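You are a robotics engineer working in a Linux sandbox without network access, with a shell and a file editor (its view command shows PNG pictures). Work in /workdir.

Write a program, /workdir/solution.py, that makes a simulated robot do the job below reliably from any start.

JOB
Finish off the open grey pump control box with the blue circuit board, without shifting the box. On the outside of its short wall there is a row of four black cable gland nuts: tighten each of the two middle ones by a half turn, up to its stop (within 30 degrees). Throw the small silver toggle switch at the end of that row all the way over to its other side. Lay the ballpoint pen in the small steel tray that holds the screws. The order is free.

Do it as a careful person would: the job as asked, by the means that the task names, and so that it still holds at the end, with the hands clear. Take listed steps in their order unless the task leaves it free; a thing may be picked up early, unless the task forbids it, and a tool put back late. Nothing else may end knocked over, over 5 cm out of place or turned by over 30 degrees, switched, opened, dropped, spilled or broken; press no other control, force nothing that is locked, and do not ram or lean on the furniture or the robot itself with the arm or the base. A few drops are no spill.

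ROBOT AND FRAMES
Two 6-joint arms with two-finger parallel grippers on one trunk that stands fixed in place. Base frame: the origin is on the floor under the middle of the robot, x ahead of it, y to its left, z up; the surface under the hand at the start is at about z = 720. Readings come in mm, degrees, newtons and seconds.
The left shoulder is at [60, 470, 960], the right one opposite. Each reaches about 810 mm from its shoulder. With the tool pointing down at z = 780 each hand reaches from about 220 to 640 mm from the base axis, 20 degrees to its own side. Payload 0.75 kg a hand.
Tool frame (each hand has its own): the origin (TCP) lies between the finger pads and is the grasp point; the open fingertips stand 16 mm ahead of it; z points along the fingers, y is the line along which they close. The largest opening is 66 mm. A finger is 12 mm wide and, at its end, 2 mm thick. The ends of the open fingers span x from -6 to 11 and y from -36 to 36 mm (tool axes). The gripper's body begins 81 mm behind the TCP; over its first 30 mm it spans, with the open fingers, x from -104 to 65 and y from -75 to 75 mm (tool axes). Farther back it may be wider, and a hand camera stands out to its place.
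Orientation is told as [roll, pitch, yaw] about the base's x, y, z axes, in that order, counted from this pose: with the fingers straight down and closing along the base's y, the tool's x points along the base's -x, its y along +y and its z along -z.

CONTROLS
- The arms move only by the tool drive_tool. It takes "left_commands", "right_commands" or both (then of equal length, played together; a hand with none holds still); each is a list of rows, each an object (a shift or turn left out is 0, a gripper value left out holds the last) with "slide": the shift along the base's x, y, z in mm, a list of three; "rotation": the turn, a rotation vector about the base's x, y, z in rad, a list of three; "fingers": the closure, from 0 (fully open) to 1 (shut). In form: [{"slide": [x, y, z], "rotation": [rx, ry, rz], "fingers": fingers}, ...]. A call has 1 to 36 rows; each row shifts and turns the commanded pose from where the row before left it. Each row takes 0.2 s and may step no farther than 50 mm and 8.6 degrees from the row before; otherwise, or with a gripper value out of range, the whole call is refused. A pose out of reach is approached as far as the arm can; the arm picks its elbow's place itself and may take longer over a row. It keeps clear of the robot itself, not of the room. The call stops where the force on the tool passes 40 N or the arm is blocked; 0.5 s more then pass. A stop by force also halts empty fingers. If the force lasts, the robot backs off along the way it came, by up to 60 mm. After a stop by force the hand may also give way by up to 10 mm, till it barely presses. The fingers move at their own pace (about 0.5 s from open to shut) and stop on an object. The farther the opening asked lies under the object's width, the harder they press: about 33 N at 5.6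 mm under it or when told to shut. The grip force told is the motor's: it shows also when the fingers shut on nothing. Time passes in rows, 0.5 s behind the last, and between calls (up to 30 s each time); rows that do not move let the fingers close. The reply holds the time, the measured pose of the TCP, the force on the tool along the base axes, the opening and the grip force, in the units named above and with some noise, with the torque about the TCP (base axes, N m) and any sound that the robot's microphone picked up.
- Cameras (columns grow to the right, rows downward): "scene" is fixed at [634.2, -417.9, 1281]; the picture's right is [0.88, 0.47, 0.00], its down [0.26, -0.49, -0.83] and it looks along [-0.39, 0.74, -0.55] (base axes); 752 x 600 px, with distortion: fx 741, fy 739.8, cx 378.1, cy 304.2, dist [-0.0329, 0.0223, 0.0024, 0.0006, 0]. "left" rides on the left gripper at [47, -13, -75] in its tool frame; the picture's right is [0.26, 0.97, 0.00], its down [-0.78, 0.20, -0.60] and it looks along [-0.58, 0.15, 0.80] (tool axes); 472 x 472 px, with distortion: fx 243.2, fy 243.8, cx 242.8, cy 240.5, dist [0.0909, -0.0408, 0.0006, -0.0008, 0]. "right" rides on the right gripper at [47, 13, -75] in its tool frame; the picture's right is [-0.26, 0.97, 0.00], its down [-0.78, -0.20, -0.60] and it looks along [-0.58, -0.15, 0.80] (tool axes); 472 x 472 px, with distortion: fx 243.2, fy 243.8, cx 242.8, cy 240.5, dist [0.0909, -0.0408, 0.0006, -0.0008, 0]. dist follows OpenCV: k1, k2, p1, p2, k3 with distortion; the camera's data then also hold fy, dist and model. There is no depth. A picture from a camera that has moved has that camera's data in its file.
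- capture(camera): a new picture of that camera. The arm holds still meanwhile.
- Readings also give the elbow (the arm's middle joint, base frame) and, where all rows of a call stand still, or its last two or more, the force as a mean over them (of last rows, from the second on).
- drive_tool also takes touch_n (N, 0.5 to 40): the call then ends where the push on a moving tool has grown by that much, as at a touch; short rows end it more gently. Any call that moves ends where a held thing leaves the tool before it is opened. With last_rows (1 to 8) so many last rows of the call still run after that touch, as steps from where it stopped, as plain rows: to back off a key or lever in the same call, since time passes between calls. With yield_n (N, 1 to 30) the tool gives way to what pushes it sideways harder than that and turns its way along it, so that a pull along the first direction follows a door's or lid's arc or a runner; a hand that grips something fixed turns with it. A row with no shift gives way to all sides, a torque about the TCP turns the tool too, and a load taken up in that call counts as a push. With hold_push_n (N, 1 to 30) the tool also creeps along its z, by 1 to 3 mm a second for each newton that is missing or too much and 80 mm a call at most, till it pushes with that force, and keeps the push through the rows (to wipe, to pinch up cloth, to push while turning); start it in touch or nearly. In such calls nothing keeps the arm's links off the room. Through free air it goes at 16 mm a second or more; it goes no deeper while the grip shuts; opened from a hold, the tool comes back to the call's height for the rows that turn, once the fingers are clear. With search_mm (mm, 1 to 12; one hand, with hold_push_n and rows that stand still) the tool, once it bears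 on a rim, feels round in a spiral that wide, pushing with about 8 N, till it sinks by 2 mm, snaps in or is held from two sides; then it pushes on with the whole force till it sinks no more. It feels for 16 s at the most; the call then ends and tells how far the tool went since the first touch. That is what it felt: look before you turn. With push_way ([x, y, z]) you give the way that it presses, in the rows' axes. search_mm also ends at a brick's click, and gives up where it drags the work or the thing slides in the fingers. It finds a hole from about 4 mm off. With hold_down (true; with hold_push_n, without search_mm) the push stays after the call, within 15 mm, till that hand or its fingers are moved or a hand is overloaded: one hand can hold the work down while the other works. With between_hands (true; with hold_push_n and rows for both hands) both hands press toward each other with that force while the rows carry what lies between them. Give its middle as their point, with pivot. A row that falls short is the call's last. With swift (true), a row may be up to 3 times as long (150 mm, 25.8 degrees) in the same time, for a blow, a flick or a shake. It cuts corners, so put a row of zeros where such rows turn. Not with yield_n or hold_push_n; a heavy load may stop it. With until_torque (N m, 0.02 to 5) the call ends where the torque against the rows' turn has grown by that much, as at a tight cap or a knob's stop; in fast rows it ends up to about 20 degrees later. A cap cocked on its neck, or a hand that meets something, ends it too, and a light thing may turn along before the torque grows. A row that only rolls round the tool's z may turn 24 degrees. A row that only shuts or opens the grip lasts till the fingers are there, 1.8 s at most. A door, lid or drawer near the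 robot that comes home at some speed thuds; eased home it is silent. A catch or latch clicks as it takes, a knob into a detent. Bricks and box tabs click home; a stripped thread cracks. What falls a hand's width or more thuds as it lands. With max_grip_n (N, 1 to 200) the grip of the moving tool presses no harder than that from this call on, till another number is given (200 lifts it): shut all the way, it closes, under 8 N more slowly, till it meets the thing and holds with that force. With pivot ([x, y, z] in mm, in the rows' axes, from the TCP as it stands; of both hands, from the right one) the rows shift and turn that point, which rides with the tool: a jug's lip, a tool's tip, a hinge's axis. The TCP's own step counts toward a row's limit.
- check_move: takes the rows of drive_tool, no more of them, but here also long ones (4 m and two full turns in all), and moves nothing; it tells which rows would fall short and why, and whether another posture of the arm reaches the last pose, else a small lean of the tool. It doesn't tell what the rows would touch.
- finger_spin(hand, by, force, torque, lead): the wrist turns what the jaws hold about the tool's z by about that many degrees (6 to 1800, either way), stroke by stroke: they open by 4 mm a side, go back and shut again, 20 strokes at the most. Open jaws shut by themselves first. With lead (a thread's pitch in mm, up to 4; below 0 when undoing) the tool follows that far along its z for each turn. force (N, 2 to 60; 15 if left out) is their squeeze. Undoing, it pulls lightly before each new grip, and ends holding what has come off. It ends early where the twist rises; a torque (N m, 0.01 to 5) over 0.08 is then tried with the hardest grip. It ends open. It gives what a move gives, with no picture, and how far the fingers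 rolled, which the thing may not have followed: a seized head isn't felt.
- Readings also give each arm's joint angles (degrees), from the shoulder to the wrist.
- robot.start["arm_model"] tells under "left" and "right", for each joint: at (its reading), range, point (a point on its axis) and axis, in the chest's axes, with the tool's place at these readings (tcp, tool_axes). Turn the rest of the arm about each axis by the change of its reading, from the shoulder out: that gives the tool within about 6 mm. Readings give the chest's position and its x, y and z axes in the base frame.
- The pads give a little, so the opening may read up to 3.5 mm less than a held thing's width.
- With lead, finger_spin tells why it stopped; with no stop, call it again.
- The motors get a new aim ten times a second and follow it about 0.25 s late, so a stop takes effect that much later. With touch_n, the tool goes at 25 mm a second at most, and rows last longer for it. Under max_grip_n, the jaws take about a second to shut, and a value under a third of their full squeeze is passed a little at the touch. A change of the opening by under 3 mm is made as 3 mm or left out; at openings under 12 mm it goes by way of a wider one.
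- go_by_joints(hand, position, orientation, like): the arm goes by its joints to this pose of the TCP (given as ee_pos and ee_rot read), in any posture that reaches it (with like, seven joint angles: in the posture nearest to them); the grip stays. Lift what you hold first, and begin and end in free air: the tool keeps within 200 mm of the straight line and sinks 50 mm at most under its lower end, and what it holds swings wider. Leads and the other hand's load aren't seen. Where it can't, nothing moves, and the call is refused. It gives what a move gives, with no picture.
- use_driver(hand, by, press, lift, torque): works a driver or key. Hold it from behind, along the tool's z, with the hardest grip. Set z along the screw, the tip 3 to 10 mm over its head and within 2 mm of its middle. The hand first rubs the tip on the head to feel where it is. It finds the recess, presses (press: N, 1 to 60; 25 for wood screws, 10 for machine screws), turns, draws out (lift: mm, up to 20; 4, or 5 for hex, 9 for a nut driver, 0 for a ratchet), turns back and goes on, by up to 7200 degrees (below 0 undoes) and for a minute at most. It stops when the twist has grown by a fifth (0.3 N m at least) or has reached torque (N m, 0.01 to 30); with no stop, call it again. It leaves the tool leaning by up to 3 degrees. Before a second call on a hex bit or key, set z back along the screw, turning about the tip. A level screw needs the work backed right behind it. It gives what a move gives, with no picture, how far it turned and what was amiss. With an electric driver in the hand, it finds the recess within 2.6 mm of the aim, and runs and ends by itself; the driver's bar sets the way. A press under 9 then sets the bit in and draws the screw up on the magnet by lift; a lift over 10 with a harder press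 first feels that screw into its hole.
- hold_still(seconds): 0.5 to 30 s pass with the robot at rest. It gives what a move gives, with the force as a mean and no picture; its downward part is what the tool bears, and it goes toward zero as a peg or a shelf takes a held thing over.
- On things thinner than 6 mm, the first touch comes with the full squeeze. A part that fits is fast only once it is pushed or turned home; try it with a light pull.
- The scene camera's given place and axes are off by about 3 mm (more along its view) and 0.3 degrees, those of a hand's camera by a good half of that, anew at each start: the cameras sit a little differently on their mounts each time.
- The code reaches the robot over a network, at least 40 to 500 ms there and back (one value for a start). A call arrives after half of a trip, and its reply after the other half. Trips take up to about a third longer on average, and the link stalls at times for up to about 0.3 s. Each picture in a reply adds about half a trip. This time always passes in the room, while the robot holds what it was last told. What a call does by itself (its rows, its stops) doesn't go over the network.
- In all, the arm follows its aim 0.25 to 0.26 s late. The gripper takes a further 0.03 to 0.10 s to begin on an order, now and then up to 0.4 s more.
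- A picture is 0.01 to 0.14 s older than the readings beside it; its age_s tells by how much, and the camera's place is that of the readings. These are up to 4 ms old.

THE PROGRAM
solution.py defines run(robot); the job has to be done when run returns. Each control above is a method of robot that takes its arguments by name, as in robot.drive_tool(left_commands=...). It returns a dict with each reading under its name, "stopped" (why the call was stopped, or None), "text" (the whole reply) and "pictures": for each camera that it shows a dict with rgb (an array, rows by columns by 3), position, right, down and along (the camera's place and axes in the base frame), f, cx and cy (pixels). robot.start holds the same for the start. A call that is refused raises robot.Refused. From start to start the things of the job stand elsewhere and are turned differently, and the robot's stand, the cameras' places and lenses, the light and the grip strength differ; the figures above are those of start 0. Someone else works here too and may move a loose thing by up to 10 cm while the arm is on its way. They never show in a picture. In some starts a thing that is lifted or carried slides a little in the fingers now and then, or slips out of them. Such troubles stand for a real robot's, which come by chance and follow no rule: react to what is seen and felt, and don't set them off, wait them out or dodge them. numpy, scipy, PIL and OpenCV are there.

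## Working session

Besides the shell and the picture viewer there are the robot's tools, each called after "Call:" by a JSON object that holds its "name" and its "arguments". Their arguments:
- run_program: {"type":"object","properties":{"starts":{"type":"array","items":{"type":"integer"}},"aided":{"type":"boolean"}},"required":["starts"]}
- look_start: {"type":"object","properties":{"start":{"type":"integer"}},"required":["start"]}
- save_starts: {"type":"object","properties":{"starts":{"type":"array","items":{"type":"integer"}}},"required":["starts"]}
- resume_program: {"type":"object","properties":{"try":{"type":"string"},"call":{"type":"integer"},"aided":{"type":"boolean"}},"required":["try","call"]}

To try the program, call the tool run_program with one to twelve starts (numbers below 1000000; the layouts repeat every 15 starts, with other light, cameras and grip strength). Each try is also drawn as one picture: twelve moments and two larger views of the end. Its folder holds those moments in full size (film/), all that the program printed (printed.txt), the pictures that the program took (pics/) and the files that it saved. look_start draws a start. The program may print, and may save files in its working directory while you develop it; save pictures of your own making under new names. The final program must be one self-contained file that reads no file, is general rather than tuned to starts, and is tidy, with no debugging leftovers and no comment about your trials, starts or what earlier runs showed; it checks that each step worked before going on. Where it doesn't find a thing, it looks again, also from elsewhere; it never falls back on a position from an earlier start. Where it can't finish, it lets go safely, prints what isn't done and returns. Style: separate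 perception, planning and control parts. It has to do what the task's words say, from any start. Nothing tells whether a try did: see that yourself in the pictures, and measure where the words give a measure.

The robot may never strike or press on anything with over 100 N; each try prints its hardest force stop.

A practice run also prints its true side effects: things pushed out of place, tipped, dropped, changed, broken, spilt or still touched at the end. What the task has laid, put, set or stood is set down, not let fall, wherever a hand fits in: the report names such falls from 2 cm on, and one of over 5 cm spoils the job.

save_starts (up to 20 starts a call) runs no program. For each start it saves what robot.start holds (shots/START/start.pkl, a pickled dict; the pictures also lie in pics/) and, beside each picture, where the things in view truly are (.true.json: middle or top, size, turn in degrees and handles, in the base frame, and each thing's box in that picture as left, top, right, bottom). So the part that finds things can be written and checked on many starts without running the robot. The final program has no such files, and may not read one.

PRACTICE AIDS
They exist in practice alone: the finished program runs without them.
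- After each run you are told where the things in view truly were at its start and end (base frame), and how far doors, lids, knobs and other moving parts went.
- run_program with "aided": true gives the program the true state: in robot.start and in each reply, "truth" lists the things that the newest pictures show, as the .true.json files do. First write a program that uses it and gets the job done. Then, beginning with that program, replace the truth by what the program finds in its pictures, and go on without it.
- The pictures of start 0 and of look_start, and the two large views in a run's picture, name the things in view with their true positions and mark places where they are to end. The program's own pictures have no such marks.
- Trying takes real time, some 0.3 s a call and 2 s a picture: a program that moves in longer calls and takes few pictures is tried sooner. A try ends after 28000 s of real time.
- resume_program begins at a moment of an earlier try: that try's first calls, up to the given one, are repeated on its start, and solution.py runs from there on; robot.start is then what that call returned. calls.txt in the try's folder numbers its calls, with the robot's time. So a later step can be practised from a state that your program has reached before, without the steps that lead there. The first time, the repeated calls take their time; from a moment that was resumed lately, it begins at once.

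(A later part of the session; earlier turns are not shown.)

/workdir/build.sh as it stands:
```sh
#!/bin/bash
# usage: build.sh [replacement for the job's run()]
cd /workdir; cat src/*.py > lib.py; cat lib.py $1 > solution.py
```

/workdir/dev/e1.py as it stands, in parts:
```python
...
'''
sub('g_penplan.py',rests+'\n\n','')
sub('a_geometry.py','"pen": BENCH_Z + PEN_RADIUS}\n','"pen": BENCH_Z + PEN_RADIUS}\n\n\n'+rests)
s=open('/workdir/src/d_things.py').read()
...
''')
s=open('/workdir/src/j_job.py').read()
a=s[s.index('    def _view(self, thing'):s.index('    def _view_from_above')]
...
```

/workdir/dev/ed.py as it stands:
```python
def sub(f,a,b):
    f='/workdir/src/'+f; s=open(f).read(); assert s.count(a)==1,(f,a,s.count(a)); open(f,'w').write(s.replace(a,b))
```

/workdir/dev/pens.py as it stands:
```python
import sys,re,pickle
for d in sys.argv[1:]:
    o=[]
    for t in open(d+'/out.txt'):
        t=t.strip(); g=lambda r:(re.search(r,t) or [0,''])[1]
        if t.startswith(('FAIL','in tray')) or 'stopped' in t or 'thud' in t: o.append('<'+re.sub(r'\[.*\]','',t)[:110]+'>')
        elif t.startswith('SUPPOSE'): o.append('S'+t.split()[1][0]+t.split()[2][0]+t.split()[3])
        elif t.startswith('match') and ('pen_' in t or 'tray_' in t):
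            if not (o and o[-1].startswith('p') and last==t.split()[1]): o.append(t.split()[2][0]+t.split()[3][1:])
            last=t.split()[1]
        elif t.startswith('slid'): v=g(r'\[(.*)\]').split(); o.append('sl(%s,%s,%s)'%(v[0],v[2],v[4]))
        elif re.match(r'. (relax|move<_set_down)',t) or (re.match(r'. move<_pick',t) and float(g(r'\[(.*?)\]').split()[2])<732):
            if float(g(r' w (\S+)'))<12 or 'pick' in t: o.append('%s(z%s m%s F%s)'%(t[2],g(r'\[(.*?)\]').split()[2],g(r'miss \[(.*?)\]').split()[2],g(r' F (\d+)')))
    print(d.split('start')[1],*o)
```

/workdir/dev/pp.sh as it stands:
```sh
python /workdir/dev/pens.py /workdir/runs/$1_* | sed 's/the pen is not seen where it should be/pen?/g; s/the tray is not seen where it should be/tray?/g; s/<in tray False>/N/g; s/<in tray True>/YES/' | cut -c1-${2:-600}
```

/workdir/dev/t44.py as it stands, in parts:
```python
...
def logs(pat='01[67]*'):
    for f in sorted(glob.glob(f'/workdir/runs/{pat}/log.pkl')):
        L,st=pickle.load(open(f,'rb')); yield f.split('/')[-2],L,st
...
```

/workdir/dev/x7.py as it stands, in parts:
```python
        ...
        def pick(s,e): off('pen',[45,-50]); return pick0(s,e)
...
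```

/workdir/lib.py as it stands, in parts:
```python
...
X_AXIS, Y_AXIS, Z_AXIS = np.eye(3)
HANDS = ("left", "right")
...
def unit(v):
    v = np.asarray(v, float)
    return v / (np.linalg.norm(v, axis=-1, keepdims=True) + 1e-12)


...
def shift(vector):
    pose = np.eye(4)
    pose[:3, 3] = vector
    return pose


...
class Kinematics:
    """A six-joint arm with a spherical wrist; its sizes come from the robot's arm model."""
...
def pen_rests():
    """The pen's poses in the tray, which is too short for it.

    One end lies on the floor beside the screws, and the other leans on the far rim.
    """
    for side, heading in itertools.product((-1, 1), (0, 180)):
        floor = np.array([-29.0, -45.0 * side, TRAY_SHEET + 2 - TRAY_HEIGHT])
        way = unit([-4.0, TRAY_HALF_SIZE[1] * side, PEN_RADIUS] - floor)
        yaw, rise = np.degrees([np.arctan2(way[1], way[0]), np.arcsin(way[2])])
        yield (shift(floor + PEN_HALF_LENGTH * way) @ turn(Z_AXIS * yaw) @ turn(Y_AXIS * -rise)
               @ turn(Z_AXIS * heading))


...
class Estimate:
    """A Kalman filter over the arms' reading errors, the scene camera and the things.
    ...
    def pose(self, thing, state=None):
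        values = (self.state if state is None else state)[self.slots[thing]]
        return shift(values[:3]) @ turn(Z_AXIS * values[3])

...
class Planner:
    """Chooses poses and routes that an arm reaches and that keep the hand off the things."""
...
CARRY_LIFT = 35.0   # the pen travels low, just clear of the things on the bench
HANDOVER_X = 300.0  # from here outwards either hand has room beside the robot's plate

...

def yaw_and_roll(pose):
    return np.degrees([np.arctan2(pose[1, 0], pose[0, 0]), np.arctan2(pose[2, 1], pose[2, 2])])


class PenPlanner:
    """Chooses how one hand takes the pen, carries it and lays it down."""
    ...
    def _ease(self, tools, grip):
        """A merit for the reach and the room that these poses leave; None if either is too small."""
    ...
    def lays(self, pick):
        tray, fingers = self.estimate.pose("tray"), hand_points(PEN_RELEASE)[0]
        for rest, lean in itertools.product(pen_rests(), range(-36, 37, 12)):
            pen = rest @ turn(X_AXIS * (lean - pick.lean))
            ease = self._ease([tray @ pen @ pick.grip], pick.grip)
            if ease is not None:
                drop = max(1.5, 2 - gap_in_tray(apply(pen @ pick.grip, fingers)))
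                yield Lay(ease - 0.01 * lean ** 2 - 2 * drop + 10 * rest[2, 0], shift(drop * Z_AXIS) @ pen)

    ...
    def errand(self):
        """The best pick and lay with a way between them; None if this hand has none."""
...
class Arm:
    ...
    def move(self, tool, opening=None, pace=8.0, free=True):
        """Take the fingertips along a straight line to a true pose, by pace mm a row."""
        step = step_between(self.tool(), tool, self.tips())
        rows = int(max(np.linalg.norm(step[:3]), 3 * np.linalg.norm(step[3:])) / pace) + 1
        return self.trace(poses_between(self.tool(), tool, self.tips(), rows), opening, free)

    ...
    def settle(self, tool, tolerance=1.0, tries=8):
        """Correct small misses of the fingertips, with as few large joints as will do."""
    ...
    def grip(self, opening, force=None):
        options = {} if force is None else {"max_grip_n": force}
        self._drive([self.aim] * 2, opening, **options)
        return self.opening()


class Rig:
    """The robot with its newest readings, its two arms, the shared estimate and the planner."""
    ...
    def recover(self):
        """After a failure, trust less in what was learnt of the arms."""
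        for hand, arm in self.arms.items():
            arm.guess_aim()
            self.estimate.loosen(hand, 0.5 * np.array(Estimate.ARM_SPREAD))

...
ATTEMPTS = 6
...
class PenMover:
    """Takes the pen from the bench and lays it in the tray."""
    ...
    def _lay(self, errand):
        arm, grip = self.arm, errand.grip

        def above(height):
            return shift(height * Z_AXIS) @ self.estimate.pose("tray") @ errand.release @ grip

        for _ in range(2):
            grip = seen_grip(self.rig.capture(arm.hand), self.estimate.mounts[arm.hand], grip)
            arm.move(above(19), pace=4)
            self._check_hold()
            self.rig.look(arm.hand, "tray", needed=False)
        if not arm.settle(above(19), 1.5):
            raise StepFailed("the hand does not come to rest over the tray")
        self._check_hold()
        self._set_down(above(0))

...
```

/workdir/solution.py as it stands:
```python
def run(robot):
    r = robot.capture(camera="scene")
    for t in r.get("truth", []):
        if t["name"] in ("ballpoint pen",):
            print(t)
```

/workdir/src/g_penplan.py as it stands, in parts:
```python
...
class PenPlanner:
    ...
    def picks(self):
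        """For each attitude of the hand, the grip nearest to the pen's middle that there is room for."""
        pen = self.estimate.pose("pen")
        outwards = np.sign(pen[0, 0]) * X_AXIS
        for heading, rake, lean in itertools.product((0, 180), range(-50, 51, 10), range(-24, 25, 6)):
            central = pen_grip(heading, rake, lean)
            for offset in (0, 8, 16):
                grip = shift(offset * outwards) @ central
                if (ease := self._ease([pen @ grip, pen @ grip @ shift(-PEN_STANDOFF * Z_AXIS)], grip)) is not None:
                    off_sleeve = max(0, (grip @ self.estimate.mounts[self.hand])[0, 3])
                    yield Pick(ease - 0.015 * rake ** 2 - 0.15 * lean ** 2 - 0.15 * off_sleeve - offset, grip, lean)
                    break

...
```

Call:
{"name": "resume_program", "arguments": {"try": "035_start1503", "call": 178, "aided": true}}

```text
start 1503: the program ran to its end; ended at 450 s after 1 calls; force stops 0; side effects: none; picture: runs/039_start1503/film.png
truly, at the start (base frame, mm): ballpoint pen middle [269.0, -158.0, 724.0], turned -24.0 degrees; screw tray middle [264.0, 174.0, 728.0], turned -150.0 degrees; pump gland nut middle [542.0, 57.0, 767.0], turned to 0.0 degrees (shut 0.0, open 180.0); solar gland nut middle [552.0, 92.0, 767.0], turned to 0.0 degrees (shut 0.0, open 180.0); mode switch middle [556.0, 135.0, 784.0], turned to -25.0 degrees (shut -25.0, open 25.0); knurled cover screw middle [243.0, 203.0, 728.0], turned -102.0 degrees; knurled cover screw middle [255.0, 183.0, 728.0], turned -102.0 degrees; knurled cover screw middle [266.0, 163.0, 728.0], turned -102.0 degrees; knurled cover screw middle [277.0, 143.0, 728.0], turned -102.0 degrees; black array lead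 middle [467.0, 332.0, 723.0]; battery gland nut middle [559.0, 116.0, 767.0], turned to 0.0 degrees (shut 0.0, open 180.0); W fork lug middle [498.0, 405.0, 724.0], turned -33.0 degrees; minus array plug middle [501.0, -30.0, 729.0], turned 171.0 degrees; sensor gland nut middle [539.0, 26.0, 767.0], turned to 0.0 degrees (shut 0.0, open 180.0); V fork lug middle [530.0, 405.0, 724.0], turned -27.0 degrees; plus array plug middle [468.0, -271.0, 729.0], turned 0.0 degrees
truly, at the end (base frame, mm): ballpoint pen middle [287.0, 172.0, 739.0], turned -72.0 degrees; screw tray middle [264.0, 174.0, 728.0], turned -150.0 degrees; pump gland nut middle [544.0, 58.0, 767.0], turned to 180.0 degrees (shut 0.0, open 180.0); solar gland nut middle [554.0, 92.0, 767.0], turned to 180.0 degrees (shut 0.0, open 180.0); mode switch middle [558.0, 135.0, 772.0], turned to 25.0 degrees (shut -25.0, open 25.0); black array lead middle [467.0, 332.0, 723.0]; W fork lug middle [498.0, 405.0, 724.0], turned -33.0 degrees; V fork lug middle [530.0, 405.0, 724.0], turned -27.0 degrees; plus array plug middle [468.0, -271.0, 729.0], turned 0.0 degrees; knurled cover screw middle [243.0, 203.0, 728.0], turned -102.0 degrees; red array lead middle [490.0, -543.0, 723.0]; knurled cover screw middle [255.0, 183.0, 728.0], turned -102.0 degrees; U fork lug middle [562.0, 405.0, 724.0], turned -22.0 degrees; knurled cover screw middle [266.0, 164.0, 728.0], turned -102.0 degrees; knurled cover screw middle [278.0, 144.0, 728.0], turned -102.0 degrees; terminal screwdriver middle [597.0, -437.0, 732.0], turned 2.0 degrees
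truly, parts that move: pump gland nut turns from 0 (shut) to 180 (open) degrees: 0 at the start, 0 to 180 on the way, 180 at the end; solar gland nut turns from 0 (shut) to 180 (open) degrees: 0 at the start, 0 to 180 on the way, 180 at the end; mode switch turns from -25 (shut) to 25 (open) degrees: -25 at the start, -25 to 25 on the way, 25 at the end; battery gland nut turns from 0 (shut) to 180 (open) degrees: 0 at the start, 0 to 0 on the way, 0 at the end; sensor gland nut turns from 0 (shut) to 180 (open) degrees: 0 at the start, 0 to 0 on the way, 0 at the end; U terminal screw turns from 0 (shut) to 360 (open) degrees: 0 at the start, 0 to 0 on the way, 0 at the end; P+ terminal screw turns from 0 (shut) to 360 (open) degrees: 0 at the start, 0 to 0 on the way, 0 at the end; V terminal screw turns from 0 (shut) to 360 (open) degrees: 0 at the start, 0 to 0 on the way, 0 at the end
{'name': 'ballpoint pen', 'centre': [287.0, 172.0, 739.0], 'size': [138.0, 12.0, 10.0], 'yaw': -72.0, 'tilt': 22, 'foot_top_z': [730.0, 748.0]}
```

```bash
cd /workdir && cp final_v1.py lib_v1.py && cd dev && python3 - <<'EOF'
from ed import sub
sub('a_geometry.py','floor = np.array([-29.0, -45.0 * side,','floor = np.array([-28.5, -43.5 * side,')
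sub('g_penplan.py','''HANDOVER_X = 300.0 ''','''LAY_HEIGHT = 19.0   # of the pen over its place in the tray, for the last look
HANDOVER_X = 300.0 ''')
sub('g_penplan.py','''def yaw_and_roll(pose):''','''def lead_in(pen, height):
    """The pen so high over a pose in the tray.  It comes in aslant, so that its low end clears the wall."""
    backwards = np.sign(pen[2, 0]) * unit(pen[:3, 0] * [1, 1, 0])
    return shift(height * (Z_AXIS + 0.7 * backwards)) @ pen


def yaw_and_roll(pose):''')
sub('g_penplan.py','''ease = self._ease([tray @ pen @ pick.grip], pick.grip)''','''ease = self._ease([tray @ lead_in(pen, height) @ pick.grip for height in (0, LAY_HEIGHT)], pick.grip)''')
sub('j_job.py','''return shift(height * Z_AXIS) @ self.estimate.pose("tray") @ errand.release @ grip''','''return self.estimate.pose("tray") @ lead_in(errand.release, height) @ grip''')
sub('j_job.py','arm.move(above(19), pace=4)','arm.move(above(LAY_HEIGHT), pace=4)')
sub('j_job.py','arm.settle(above(19), 1.5)','arm.settle(above(LAY_HEIGHT), 1.5)')
EOF
cd .. && ./build.sh "" && cd dev && cat > t91.py <<'EOF'
from t44 import *
import lib, lib_v1, time
seen=set()
for name,L,st in logs('03[012]_*'):
    k=int(name.split('start')[1])%15
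    if k in seen: continue
    seen.add(k)
    l=[l for l in L if '_pick' in l['tag']][0]; o=[]
    for M in (lib_v1,lib):
        E=M.Estimate({h:M.Kinematics(st,h) for h in HANDS}); E.state=l['state'].copy(); E.covariance=l['cov'].copy(); E.found=l['found']; E.mounts=l['mounts']
        t=time.time(); es={h:M.PenPlanner(M.Planner(E),h).errand() for h in HANDS}; t=time.time()-t
        h=max((h for h in HANDS if es[h]),key=lambda h:es[h].merit); e=es[h]
        o.append('%s %6.1f rake %4.0f cam %4.0f low %s %.0fs'%(h[0],e.merit,np.degrees(np.arcsin(e.grip[0,2])),(e.grip@E.mounts[h])[0,3],'tip' if e.release[2,0]>0 else 'but',t))
    print('%2d'%k,' | '.join(o),flush=True)
EOF
OMP_NUM_THREADS=1 python3 t91.py | sort -n
```

```text
 0 l  133.2 rake  -10 cam  -29 low tip 7s | l  133.2 rake  -10 cam  -29 low tip 11s
 1 r  122.3 rake   20 cam  -74 low tip 5s | r  120.7 rake   20 cam  -74 low tip 6s
 2 l  134.7 rake    0 cam  -45 low tip 7s | l  134.7 rake    0 cam  -45 low tip 12s
 3 r   72.6 rake  -40 cam   91 low tip 2s | r   77.5 rake  -30 cam    7 low tip 2s
 4 r  127.1 rake   10 cam  -60 low tip 3s | r  127.4 rake   10 cam  -60 low tip 4s
 5 r  134.7 rake    0 cam  -44 low tip 7s | r  134.7 rake    0 cam  -44 low tip 13s
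 6 l   83.3 rake  -30 cam   14 low tip 2s | l   83.4 rake  -30 cam   14 low tip 2s
 7 l  118.6 rake   20 cam   11 low tip 3s | l  118.7 rake   20 cam   11 low tip 4s
 8 l  120.3 rake  -10 cam  -29 low tip 3s | l  121.0 rake  -10 cam  -29 low tip 4s
 9 r  122.1 rake    0 cam  -43 low tip 2s | r  122.3 rake    0 cam  -43 low tip 3s
10 l  104.5 rake  -30 cam    8 low tip 3s | l  104.5 rake  -30 cam    8 low tip 5s
11 r  133.2 rake    0 cam  -44 low tip 3s | r  133.3 rake    0 cam  -44 low tip 6s
12 r  127.8 rake   10 cam  -55 low tip 6s | r  127.6 rake   10 cam  -55 low tip 10s
13 r   58.8 rake  -20 cam  -10 low but 1s | r   54.9 rake  -20 cam   78 low tip 1s
14 r  119.0 rake  -20 cam  -12 low tip 2s | r  119.4 rake  -20 cam  -12 low tip 4s
```

```bash
cd /workdir && cat > dev/x9.py <<'EOF'


# ---- pen only, forcing grips that look from the button end ----
_picks0 = PenPlanner.picks
def _picks(self):
    for p in _picks0(self):
        c = (p.grip @ self.estimate.mounts[self.hand])[0, 3]
        yield p._replace(merit=p.merit + (60 if c > 75 else 0))
PenPlanner.picks = _picks
def run(robot):
    rig = Rig(robot); step = PenMover(rig)
    for task, attempt in [(step.task, step.attempt)]:
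        for _ in range(ATTEMPTS):
            try: attempt(); break
            except (StepFailed, robot.Refused) as failure: reason = failure; rig.recover()
        else: print(f"Not done: {task}: {reason}.")
EOF
./build.sh "dev/x9.py dev/hook.py"
```

```text
(no output)
```

Call:
{"name": "run_program", "arguments": {"starts": [1503,1513,318,321], "aided": true}}

```text
start 1503: the program ran to its end; ended at 126 s after 48 calls; force stops 0; side effects: none; picture: runs/040_start1503/film.png
truly, at the start (base frame, mm): ballpoint pen middle [269.0, -158.0, 724.0], turned -24.0 degrees; screw tray middle [264.0, 174.0, 728.0], turned -150.0 degrees; pump gland nut middle [542.0, 57.0, 767.0], turned to 0.0 degrees (shut 0.0, open 180.0); solar gland nut middle [552.0, 92.0, 767.0], turned to 0.0 degrees (shut 0.0, open 180.0); mode switch middle [556.0, 135.0, 784.0], turned to -25.0 degrees (shut -25.0, open 25.0); knurled cover screw middle [243.0, 203.0, 728.0], turned -102.0 degrees; knurled cover screw middle [255.0, 183.0, 728.0], turned -102.0 degrees; knurled cover screw middle [266.0, 163.0, 728.0], turned -102.0 degrees; knurled cover screw middle [277.0, 143.0, 728.0], turned -102.0 degrees; black array lead middle [467.0, 332.0, 723.0]; battery gland nut middle [559.0, 116.0, 767.0], turned to 0.0 degrees (shut 0.0, open 180.0); W fork lug middle [498.0, 405.0, 724.0], turned -33.0 degrees; minus array plug middle [501.0, -30.0, 729.0], turned 171.0 degrees; sensor gland nut middle [539.0, 26.0, 767.0], turned to 0.0 degrees (shut 0.0, open 180.0); V fork lug middle [530.0, 405.0, 724.0], turned -27.0 degrees; plus array plug middle [468.0, -271.0, 729.0], turned 0.0 degrees
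truly, at the end (base frame, mm): ballpoint pen middle [289.0, 173.0, 735.0], turned -73.0 degrees; screw tray middle [264.0, 177.0, 728.0], turned -150.0 degrees; pump gland nut middle [542.0, 57.0, 767.0], turned to 0.0 degrees (shut 0.0, open 180.0); solar gland nut middle [552.0, 92.0, 767.0], turned to 0.0 degrees (shut 0.0, open 180.0); mode switch middle [556.0, 135.0, 784.0], turned to -25.0 degrees (shut -25.0, open 25.0); knurled cover screw middle [255.0, 186.0, 728.0], turned -101.0 degrees; knurled cover screw middle [243.0, 206.0, 728.0], turned -101.0 degrees; knurled cover screw middle [266.0, 166.0, 728.0], turned -101.0 degrees; knurled cover screw middle [278.0, 146.0, 728.0], turned -101.0 degrees; black array lead middle [467.0, 332.0, 723.0]; battery gland nut middle [559.0, 116.0, 767.0], turned to 0.0 degrees (shut 0.0, open 180.0); sensor gland nut middle [539.0, 26.0, 767.0], turned to 0.0 degrees (shut 0.0, open 180.0); W fork lug middle [498.0, 405.0, 724.0], turned -33.0 degrees; minus array plug middle [501.0, -30.0, 729.0], turned 171.0 degrees; V fork lug middle [530.0, 405.0, 724.0], turned -27.0 degrees; plus array plug middle [468.0, -271.0, 729.0], turned 0.0 degrees
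truly, parts that move: pump gland nut turns from 0 (shut) to 180 (open) degrees: 0 at the start, 0 to 0 on the way, 0 at the end; solar gland nut turns from 0 (shut) to 180 (open) degrees: 0 at the start, 0 to 0 on the way, 0 at the end; mode switch turns from -25 (shut) to 25 (open) degrees: -25 at the start, -25 to -25 on the way, -25 at the end; battery gland nut turns from 0 (shut) to 180 (open) degrees: 0 at the start, 0 to 0 on the way, 0 at the end; sensor gland nut turns from 0 (shut) to 180 (open) degrees: 0 at the start, 0 to 0 on the way, 0 at the end; B+ terminal screw turns from 0 (shut) to 360 (open) degrees: 0 at the start, 0 to 0 on the way, 0 at the end; W terminal screw turns from 0 (shut) to 360 (open) degrees: 0 at the start, 0 to 0 on the way, 0 at the end; WELL terminal screw turns from 0 (shut) to 360 (open) degrees: 0 at the start, 0 to 0 on the way, 0 at the end

start 1513: the program ran to its end; ended at 126 s after 49 calls; force stops 0; side effects: none; picture: runs/040_start1513/film.png
truly, at the start (base frame, mm): ballpoint pen middle [227.0, -241.0, 724.0], turned -59.0 degrees; screw tray middle [361.0, 92.0, 728.0], turned 126.0 degrees; pump gland nut middle [542.0, -93.0, 767.0], turned to 0.0 degrees (shut 0.0, open 180.0); solar gland nut middle [552.0, -58.0, 767.0], turned to 0.0 degrees (shut 0.0, open 180.0); mode switch middle [556.0, -15.0, 784.0], turned to -25.0 degrees (shut -25.0, open 25.0); sensor gland nut middle [539.0, -124.0, 767.0], turned to 0.0 degrees (shut 0.0, open 180.0); minus array plug middle [501.0, -180.0, 729.0], turned 171.0 degrees; TANK terminal screw middle [608.0, -141.0, 766.0], turned to 0.0 degrees (shut 0.0, open 360.0); battery gland nut middle [559.0, -34.0, 767.0], turned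 to 0.0 degrees (shut 0.0, open 180.0); COM2 terminal screw middle [610.0, -132.0, 766.0], turned to 0.0 degrees (shut 0.0, open 360.0); COM1 terminal screw middle [612.0, -123.0, 766.0], turned to 0.0 degrees (shut 0.0, open 360.0); WELL terminal screw middle [614.0, -113.0, 766.0], turned to 0.0 degrees (shut 0.0, open 360.0); W terminal screw middle [616.0, -98.0, 766.0], turned to 0.0 degrees (shut 0.0, open 360.0); V terminal screw middle [618.0, -89.0, 766.0], turned to 0.0 degrees (shut 0.0, open 360.0); speed knob middle [642.0, -161.0, 773.0], turned to 0.0 degrees (shut 0.0, open 270.0); knurled cover screw middle [332.0, 75.0, 728.0], turned 175.0 degrees
truly, at the end (base frame, mm): ballpoint pen middle [390.0, 97.0, 737.0], turned -131.0 degrees; screw tray middle [361.0, 92.0, 728.0], turned 126.0 degrees; pump gland nut middle [542.0, -93.0, 767.0], turned to 0.0 degrees (shut 0.0, open 180.0); solar gland nut middle [552.0, -58.0, 767.0], turned to 0.0 degrees (shut 0.0, open 180.0); mode switch middle [556.0, -15.0, 784.0], turned to -25.0 degrees (shut -25.0, open 25.0); knurled cover screw middle [351.0, 89.0, 728.0], turned 175.0 degrees; knurled cover screw middle [369.0, 102.0, 728.0], turned 175.0 degrees; knurled cover screw middle [332.0, 75.0, 728.0], turned 175.0 degrees; knurled cover screw middle [388.0, 116.0, 728.0], turned 175.0 degrees; black array lead middle [467.0, 182.0, 723.0]; W fork lug middle [498.0, 255.0, 724.0], turned -33.0 degrees; battery gland nut middle [559.0, -34.0, 767.0], turned to 0.0 degrees (shut 0.0, open 180.0); V fork lug middle [530.0, 255.0, 724.0], turned -27.0 degrees; U fork lug middle [562.0, 255.0, 724.0], turned -22.0 degrees; sensor gland nut middle [539.0, -124.0, 767.0], turned to 0.0 degrees (shut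 0.0, open 180.0); B+ terminal screw middle [631.0, -36.0, 766.0], turned to 0.0 degrees (shut 0.0, open 360.0)
truly, parts that move: pump gland nut turns from 0 (shut) to 180 (open) degrees: 0 at the start, 0 to 0 on the way, 0 at the end; solar gland nut turns from 0 (shut) to 180 (open) degrees: 0 at the start, 0 to 0 on the way, 0 at the end; mode switch turns from -25 (shut) to 25 (open) degrees: -25 at the start, -25 to -25 on the way, -25 at the end; sensor gland nut turns from 0 (shut) to 180 (open) degrees: 0 at the start, 0 to 0 on the way, 0 at the end; TANK terminal screw turns from 0 (shut) to 360 (open) degrees: 0 at the start, 0 to 0 on the way, 0 at the end; battery gland nut turns from 0 (shut) to 180 (open) degrees: 0 at the start, 0 to 0 on the way, 0 at the end; COM2 terminal screw turns from 0 (shut) to 360 (open) degrees: 0 at the start, 0 to 0 on the way, 0 at the end; COM1 terminal screw turns from 0 (shut) to 360 (open) degrees: 0 at the start, 0 to 0 on the way, 0 at the end

start 318: the program ran to its end; ended at 130 s after 49 calls; force stops 0; side effects: none; picture: runs/040_start318/film.png
truly, at the start (base frame, mm): ballpoint pen middle [269.0, -158.0, 724.0], turned -24.0 degrees; screw tray middle [264.0, 174.0, 728.0], turned -150.0 degrees; pump gland nut middle [542.0, 57.0, 767.0], turned to 0.0 degrees (shut 0.0, open 180.0); solar gland nut middle [552.0, 92.0, 767.0], turned to 0.0 degrees (shut 0.0, open 180.0); mode switch middle [556.0, 135.0, 784.0], turned to -25.0 degrees (shut -25.0, open 25.0); black array lead middle [467.0, 332.0, 723.0]; W fork lug middle [498.0, 405.0, 724.0], turned -33.0 degrees; V fork lug middle [530.0, 405.0, 724.0], turned -27.0 degrees; U fork lug middle [562.0, 405.0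, 724.0], turned -22.0 degrees; battery gland nut middle [559.0, 116.0, 767.0], turned to 0.0 degrees (shut 0.0, open 180.0); knurled cover screw middle [243.0, 203.0, 728.0], turned -102.0 degrees; knurled cover screw middle [255.0, 183.0, 728.0], turned -102.0 degrees; knurled cover screw middle [266.0, 163.0, 728.0], turned -102.0 degrees; knurled cover screw middle [277.0, 143.0, 728.0], turned -102.0 degrees; minus array plug middle [501.0, -30.0, 729.0], turned 171.0 degrees; sensor gland nut middle [539.0, 26.0, 767.0], turned to 0.0 degrees (shut 0.0, open 180.0)
truly, at the end (base frame, mm): ballpoint pen middle [288.0, 166.0, 736.0], turned -75.0 degrees; screw tray middle [264.0, 174.0, 728.0], turned -150.0 degrees; pump gland nut middle [542.0, 57.0, 767.0], turned to 0.0 degrees (shut 0.0, open 180.0); solar gland nut middle [552.0, 92.0, 767.0], turned to 0.0 degrees (shut 0.0, open 180.0); knurled cover screw middle [255.0, 183.0, 728.0], turned -102.0 degrees; knurled cover screw middle [243.0, 203.0, 728.0], turned -102.0 degrees; knurled cover screw middle [266.0, 163.0, 728.0], turned -102.0 degrees; knurled cover screw middle [277.0, 143.0, 728.0], turned -102.0 degrees; black array lead middle [467.0, 332.0, 723.0]; battery gland nut middle [559.0, 116.0, 767.0], turned to 0.0 degrees (shut 0.0, open 180.0); sensor gland nut middle [539.0, 26.0, 767.0], turned to 0.0 degrees (shut 0.0, open 180.0); minus array plug middle [501.0, -30.0, 729.0], turned 171.0 degrees; plus array plug middle [468.0, -271.0, 729.0], turned 0.0 degrees; red array lead middle [490.0, -543.0, 723.0]; P+ fork lug middle [525.0, -405.0, 724.0], turned 114.0 degrees; terminal screwdriver middle [597.0, -437.0, 732.0], turned 2.0 degrees
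truly, parts that move: pump gland nut turns from 0 (shut) to 180 (open) degrees: 0 at the start, 0 to 0 on the way, 0 at the end; solar gland nut turns from 0 (shut) to 180 (open) degrees: 0 at the start, 0 to 0 on the way, 0 at the end; mode switch turns from -25 (shut) to 25 (open) degrees: -25 at the start, -25 to -25 on the way, -25 at the end; battery gland nut turns from 0 (shut) to 180 (open) degrees: 0 at the start, 0 to 0 on the way, 0 at the end; sensor gland nut turns from 0 (shut) to 180 (open) degrees: 0 at the start, 0 to 0 on the way, 0 at the end; speed knob turns from 0 (shut) to 270 (open) degrees: 0 at the start, 0 to 0 on the way, 0 at the end; timer knob turns from 0 (shut) to 270 (open) degrees: 0 at the start, 0 to 0 on the way, 0 at the end

start 321: the program ran to its end; ended at 114 s after 46 calls; force stops 0; side effects: none; picture: runs/040_start321/film.png
truly, at the start (base frame, mm): ballpoint pen middle [223.0, -68.0, 724.0], turned 53.0 degrees; screw tray middle [345.0, 100.0, 728.0], turned -178.0 degrees; pump gland nut middle [530.0, -166.0, 767.0], turned to 0.0 degrees (shut 0.0, open 180.0); solar gland nut middle [561.0, -148.0, 767.0], turned to 0.0 degrees (shut 0.0, open 180.0); mode switch middle [595.0, -121.0, 784.0], turned to -25.0 degrees (shut -25.0, open 25.0); sensor gland nut middle [506.0, -186.0, 767.0], turned to 0.0 degrees (shut 0.0, open 180.0); minus array plug middle [440.0, -199.0, 729.0], turned 126.0 degrees; TANK terminal screw middle [542.0, -247.0, 766.0], turned to 0.0 degrees (shut 0.0, open 360.0); speed knob middle [552.0, -285.0, 773.0], turned to 0.0 degrees (shut 0.0, open 270.0); COM2 terminal screw middle [550.0, -242.0, 766.0], turned to 0.0 degrees (shut 0.0, open 360.0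); COM1 terminal screw middle [558.0, -237.0, 766.0], turned to 0.0 degrees (shut 0.0, open 360.0); WELL terminal screw middle [566.0, -231.0, 766.0], turned to 0.0 degrees (shut 0.0, open 360.0); timer knob middle [570.0, -312.0, 773.0], turned to 0.0 degrees (shut 0.0, open 270.0); W terminal screw middle [579.0, -222.0, 766.0], turned to 0.0 degrees (shut 0.0, open 360.0); plus array plug middle [246.0, -346.0, 729.0], turned -45.0 degrees; V terminal screw middle [587.0, -217.0, 766.0], turned to 0.0 degrees (shut 0.0, open 360.0)
truly, at the end (base frame, mm): ballpoint pen middle [360.0, 113.0, 735.0], turned 107.0 degrees; screw tray middle [346.0, 99.0, 728.0], turned -179.0 degrees; pump gland nut middle [530.0, -166.0, 767.0], turned to 0.0 degrees (shut 0.0, open 180.0); solar gland nut middle [561.0, -148.0, 767.0], turned to 0.0 degrees (shut 0.0, open 180.0); mode switch middle [595.0, -121.0, 784.0], turned to -25.0 degrees (shut -25.0, open 25.0); knurled cover screw middle [342.0, 112.0, 728.0], turned -130.0 degrees; knurled cover screw middle [341.0, 135.0, 728.0], turned -130.0 degrees; knurled cover screw middle [342.0, 89.0, 728.0], turned -130.0 degrees; knurled cover screw middle [343.0, 66.0, 728.0], turned -130.0 degrees; fuse carrier middle [334.0, -653.0, 799.0], turned -135.0 degrees; plus array plug middle [246.0, -346.0, 729.0], turned -45.0 degrees; P+ fork lug middle [191.0, -481.0, 724.0], turned 69.0 degrees; sensor gland nut middle [506.0, -186.0, 767.0], turned to 0.0 degrees (shut 0.0, open 180.0); minus array plug middle [440.0, -199.0, 729.0], turned 126.0 degrees; terminal screwdriver middle [219.0, -554.0, 732.0], turned -43.0 degrees; black array lead middle [671.0, 82.0, 723.0]
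truly, parts that move: pump gland nut turns from 0 (shut) to 180 (open) degrees: 0 at the start, 0 to 0 on the way, 0 at the end; solar gland nut turns from 0 (shut) to 180 (open) degrees: 0 at the start, 0 to 0 on the way, 0 at the end; mode switch turns from -25 (shut) to 25 (open) degrees: -25 at the start, -25 to -25 on the way, -25 at the end; sensor gland nut turns from 0 (shut) to 180 (open) degrees: 0 at the start, 0 to 0 on the way, 0 at the end; TANK terminal screw turns from 0 (shut) to 360 (open) degrees: 0 at the start, 0 to 0 on the way, 0 at the end; speed knob turns from 0 (shut) to 270 (open) degrees: 0 at the start, 0 to 0 on the way, 0 at the end; COM2 terminal screw turns from 0 (shut) to 360 (open) degrees: 0 at the start, 0 to 0 on the way, 0 at the end; COM1 terminal screw turns from 0 (shut) to 360 (open) degrees: 0 at the start, 0 to 0 on the way, 0 at the end
```

```bash
cd /workdir && n=$(ls runs | tail -1 | cut -c1-3); echo $n; bash dev/pp.sh $n; for d in runs/${n}_*; do echo $d; grep -E "_set_down|settle<_lay" $d/out.txt | tail -5 | sed 's/|.* pen/ pen/' | cut -c1-170; done; cd dev; OMP_NUM_THREADS=1 python3 t90.py "${n}_*"
```

```text
040
1503 Sbs0.55 Sts0.62 Sps1.53 t.88 t.77 p.72 p.74 t.72 p.56 p.56 p.51 p.5 m(z725.2 m2.8 F6) r(z725.6 m0.4 F3) m(z725.1 m2.7 F3) r(z725.3 m0.2 F6) t.52 p.65 sl(4.9,0.4,-0.5) t.55 p.6 sl(5.2,1.6,-0.1) t.55 m(z737.4 m6.1 F28) r(z738.2 m0.8 F9) t.83 t.85 p.44 YES
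1513 Sbs0.63 Sts0.66 Sps1.21 t.95 t.86 p.72 p.68 t.81 p.6 p.6 p.58 p.58 m(z725. m1.7 F12) r(z725.2 m0.1 F1) m(z723.8 m0.4 F4) r(z723.8 m-0. F1) t.68 p.62 sl(-3.6,-1.,-2.2) t.61 p.6 sl(-0.,-0.,0.) t.66 m(z737.5 m3.2 F5) r(z737.2 m-0.3 F1) t.89 t.89 p.52 YES
318 Sbs0.55 Sts0.55 Sps1.45 t.85 t.7 p.81 p.81 t.73 p.62 p.62 p.59 p.56 m(z723.5 m1. F5) r(z723.5 m0. F2) m(z723.5 m1. F1) r(z723.8 m0.3 F2) t.45 p.79 sl(0.5,-0.7,1.1) t.55 p.62 sl(0.5,0.,0.4) t.55 m(z739.3 m4.2 F9) r(z739.4 m0.1 F4) t.8 t.83 p.43 YES
321 Sbs0.62 Sts0.63 Sps1.36 t.94 t.96 p.83 p.85 t.72 p.63 p.65 p.62 p.64 m(z725.4 m2.1 F1) r(z725.5 m0. F2) m(z724.6 m1.3 F2) r(z724.8 m0.2 F2) t.7 p.65 sl(3.,1.3,-0.) t.63 p.62 sl(-0.,-0.,0.) t.61 m(z736.8 m3.3 F1) r(z736.9 m0.1 F4) t.89 t.89 p.82 YES
runs/040_start1503
r settle<_lay [282.4 159.2 749.5] miss [-0.6 -0.6 -0.9] w 8.2 F 12  pen [288 158 749] -74.0 [733.0, 765.0]
r move<_set_down [281.2 173.9 737.4] miss [2. 1.3 6.1] w 8.2 F 28  pen [287 172 737] -73.0 [721.0, 752.0]
r relax<_set_down [282.1 174.4 738.2] miss [0.9 0.5 0.8] w 8.2 F 9  pen [288 173 737] -73.0 [722.0, 752.0]
r grip<_set_down [281.7 174.6 738.4] miss [0.6 0.7 1. ] w 17.3 F 8  pen [289 173 735] -73.0 [719.0, 751.0]
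r move<_set_down [279.9 154. 768.1] miss [ 0.7 0.2 -2.8] w 17.3 F 15  pen [289 173 735] -73.0 [719.0, 751.0]
runs/040_start1513
r settle<_lay [386.2 98.1 754.4] miss [ 0.8 -0.4 0. ] w 10.4 F 6  pen [396 106 755] -131.0 [735.0, 775.0]
r move<_set_down [379.2 90.2 737.5] miss [1.6 1.3 3.2] w 10.4 F 5  pen [390 98 737] -131.0 [722.0, 753.0]
r relax<_set_down [378.9 90. 737.2] miss [-0.2 -0.3 -0.3] w 10.4 F 1  pen [389 98 737] -131.0 [722.0, 753.0]
r grip<_set_down [378.8 90. 737.2] miss [-0.4 -0.2 -0.3] w 17.4 F 1  pen [390 97 737] -131.0 [720.0, 753.0]
r move<_set_down [362.3 69.8 768. ] miss [-0.5 -1.1 -2.4] w 17.4 F 3  pen [390 97 737] -131.0 [720.0, 753.0]
runs/040_start318
r settle<_lay [286. 148.2 755.3] miss [0.3 0.3 1.1] w 8.1 F 5  pen [290 152 755] -75.0 [734.0, 776.0]
r move<_set_down [283.9 162.5 739.3] miss [1.7 1.8 4.2] w 8.1 F 9  pen [288 166 739] -75.0 [720.0, 758.0]
r relax<_set_down [283.7 162.4 739.4] miss [-0.2 -0.1 0.1] w 8.1 F 4  pen [287 166 739] -75.0 [720.0, 758.0]
r grip<_set_down [283.7 162.5 739.6] miss [-0.2 0. 0.3] w 17.3 F 2  pen [288 166 736] -75.0 [719.0, 752.0]
r move<_set_down [281.1 142.1 771.3] miss [-0.4 -0.8 -4. ] w 17.3 F 17  pen [288 166 736] -75.0 [719.0, 752.0]
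runs/040_start321
l move<_set_down [357.7 119.4 736.8] miss [ 2.6 -1.3 3.3] w 8.2 F 1  pen [360 114 735] 107.0 [720.0, 751.0]
l relax<_set_down [357.9 119.6 736.9] miss [0.2 0.2 0.1] w 8.2 F 4  pen [360 114 736] 107.0 [720.0, 751.0]
l grip<_set_down [357.7 120.1 736.7] miss [-0. 0.6 -0.2] w 17.2 F 3  pen [360 113 735] 107.0 [719.0, 751.0]
l move<_set_down [356.4 138.4 773.8] miss [ 1. -0.9 0.6] w 17.2 F 3  pen [360 113 735] 107.0 [719.0, 751.0]
040_start1503 tip 0.86 1.54 end [-34.7 -46.1 -15.9] mid [-20.2  18.2  -3.8] rise 10.4 | tip 0.86 1.55 end [-34.6 -45.8 -16.3] mid [-20.1  18.1  -2.5] rise 11.9
040_start1513 but 0.88 1.34 end [-29.5 -40.4 -10.1] mid [-14.4  26.5  -2.5] rise 6.3 | but 0.90 1.24 end [-31.7 -39.6 -10.7] mid [-15.1  26.9  -2.9] rise 6.5
040_start318 tip 0.81 1.32 end [-33.6 -42.4 -16. ] mid [-17.6  21.6  -4.3] rise 10.0 | tip 0.83 1.35 end [-33.6 -42.1 -17.3] mid [-18.   21.9  -5. ] rise 10.5
040_start321 tip 0.90 1.25 end [-34.9 -49.  -12.8] mid [-15.8  14.4  -2.3] rise 9.0 | tip 0.89 1.20 end [-34.7 -49.5 -13.8] mid [-16.6  14.2  -3.4] rise 8.9
```

```bash
cd /workdir/dev && python3 - <<'EOF'
from ed import sub
sub('g_penplan.py','0.15 * off_sleeve','0.25 * off_sleeve')
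EOF
cd .. && ./build.sh "" && md5sum solution.py && diff final_v1.py solution.py; awk 'length>120' solution.py | wc -l; grep -nE "truth|open\(|pickle|print\(" solution.py; rm -rf src_bak4; cp -r src src_bak4; cd dev && OMP_NUM_THREADS=1 python3 t91.py | sort -n | cut -d'|' -f2 | paste -sd';'
```

```text
9d3e866182542889036b9c1132e1d95f  solution.py
214c214
<         floor = np.array([-29.0, -45.0 * side, TRAY_SHEET + 2 - TRAY_HEIGHT])
---
>         floor = np.array([-28.5, -43.5 * side, TRAY_SHEET + 2 - TRAY_HEIGHT])
1138a1139
> LAY_HEIGHT = 19.0   # of the pen over its place in the tray, for the last look
1162a1164,1169
> def lead_in(pen, height):
>     """The pen so high over a pose in the tray.  It comes in aslant, so that its low end clears the wall."""
>     backwards = np.sign(pen[2, 0]) * unit(pen[:3, 0] * [1, 1, 0])
>     return shift(height * (Z_AXIS + 0.7 * backwards)) @ pen
> 
> 
1194c1201
<                     yield Pick(ease - 0.015 * rake ** 2 - 0.15 * lean ** 2 - 0.15 * off_sleeve - offset, grip, lean)
---
>                     yield Pick(ease - 0.015 * rake ** 2 - 0.15 * lean ** 2 - 0.25 * off_sleeve - offset, grip, lean)
1201c1208
<             ease = self._ease([tray @ pen @ pick.grip], pick.grip)
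---
>             ease = self._ease([tray @ lead_in(pen, height) @ pick.grip for height in (0, LAY_HEIGHT)], pick.grip)
1814c1821
<             return shift(height * Z_AXIS) @ self.estimate.pose("tray") @ errand.release @ grip
---
>             return self.estimate.pose("tray") @ lead_in(errand.release, height) @ grip
1818c1825
<             arm.move(above(19), pace=4)
---
>             arm.move(above(LAY_HEIGHT), pace=4)
1821c1828
<         if not arm.settle(above(19), 1.5):
---
>         if not arm.settle(above(LAY_HEIGHT), 1.5):
0
1861:            print(f"Not done: {task}: {reason}.")
 l  133.2 rake  -10 cam  -29 low tip 10s; r  120.7 rake   20 cam  -74 low tip 6s; l  134.7 rake    0 cam  -45 low tip 11s; r   76.8 rake  -30 cam    7 low tip 2s; r  127.4 rake   10 cam  -60 low tip 4s; r  134.7 rake    0 cam  -44 low tip 11s; l   82.0 rake  -30 cam   14 low tip 2s; l  117.6 rake   20 cam   11 low tip 4s; l  121.0 rake  -10 cam  -29 low tip 4s; r  122.3 rake    0 cam  -43 low tip 3s; l  103.8 rake  -30 cam    8 low tip 5s; r  133.3 rake    0 cam  -44 low tip 5s; r  127.6 rake   10 cam  -55 low tip 10s; r   47.1 rake  -20 cam   78 low tip 1s; r  119.4 rake  -20 cam  -12 low tip 3s
```

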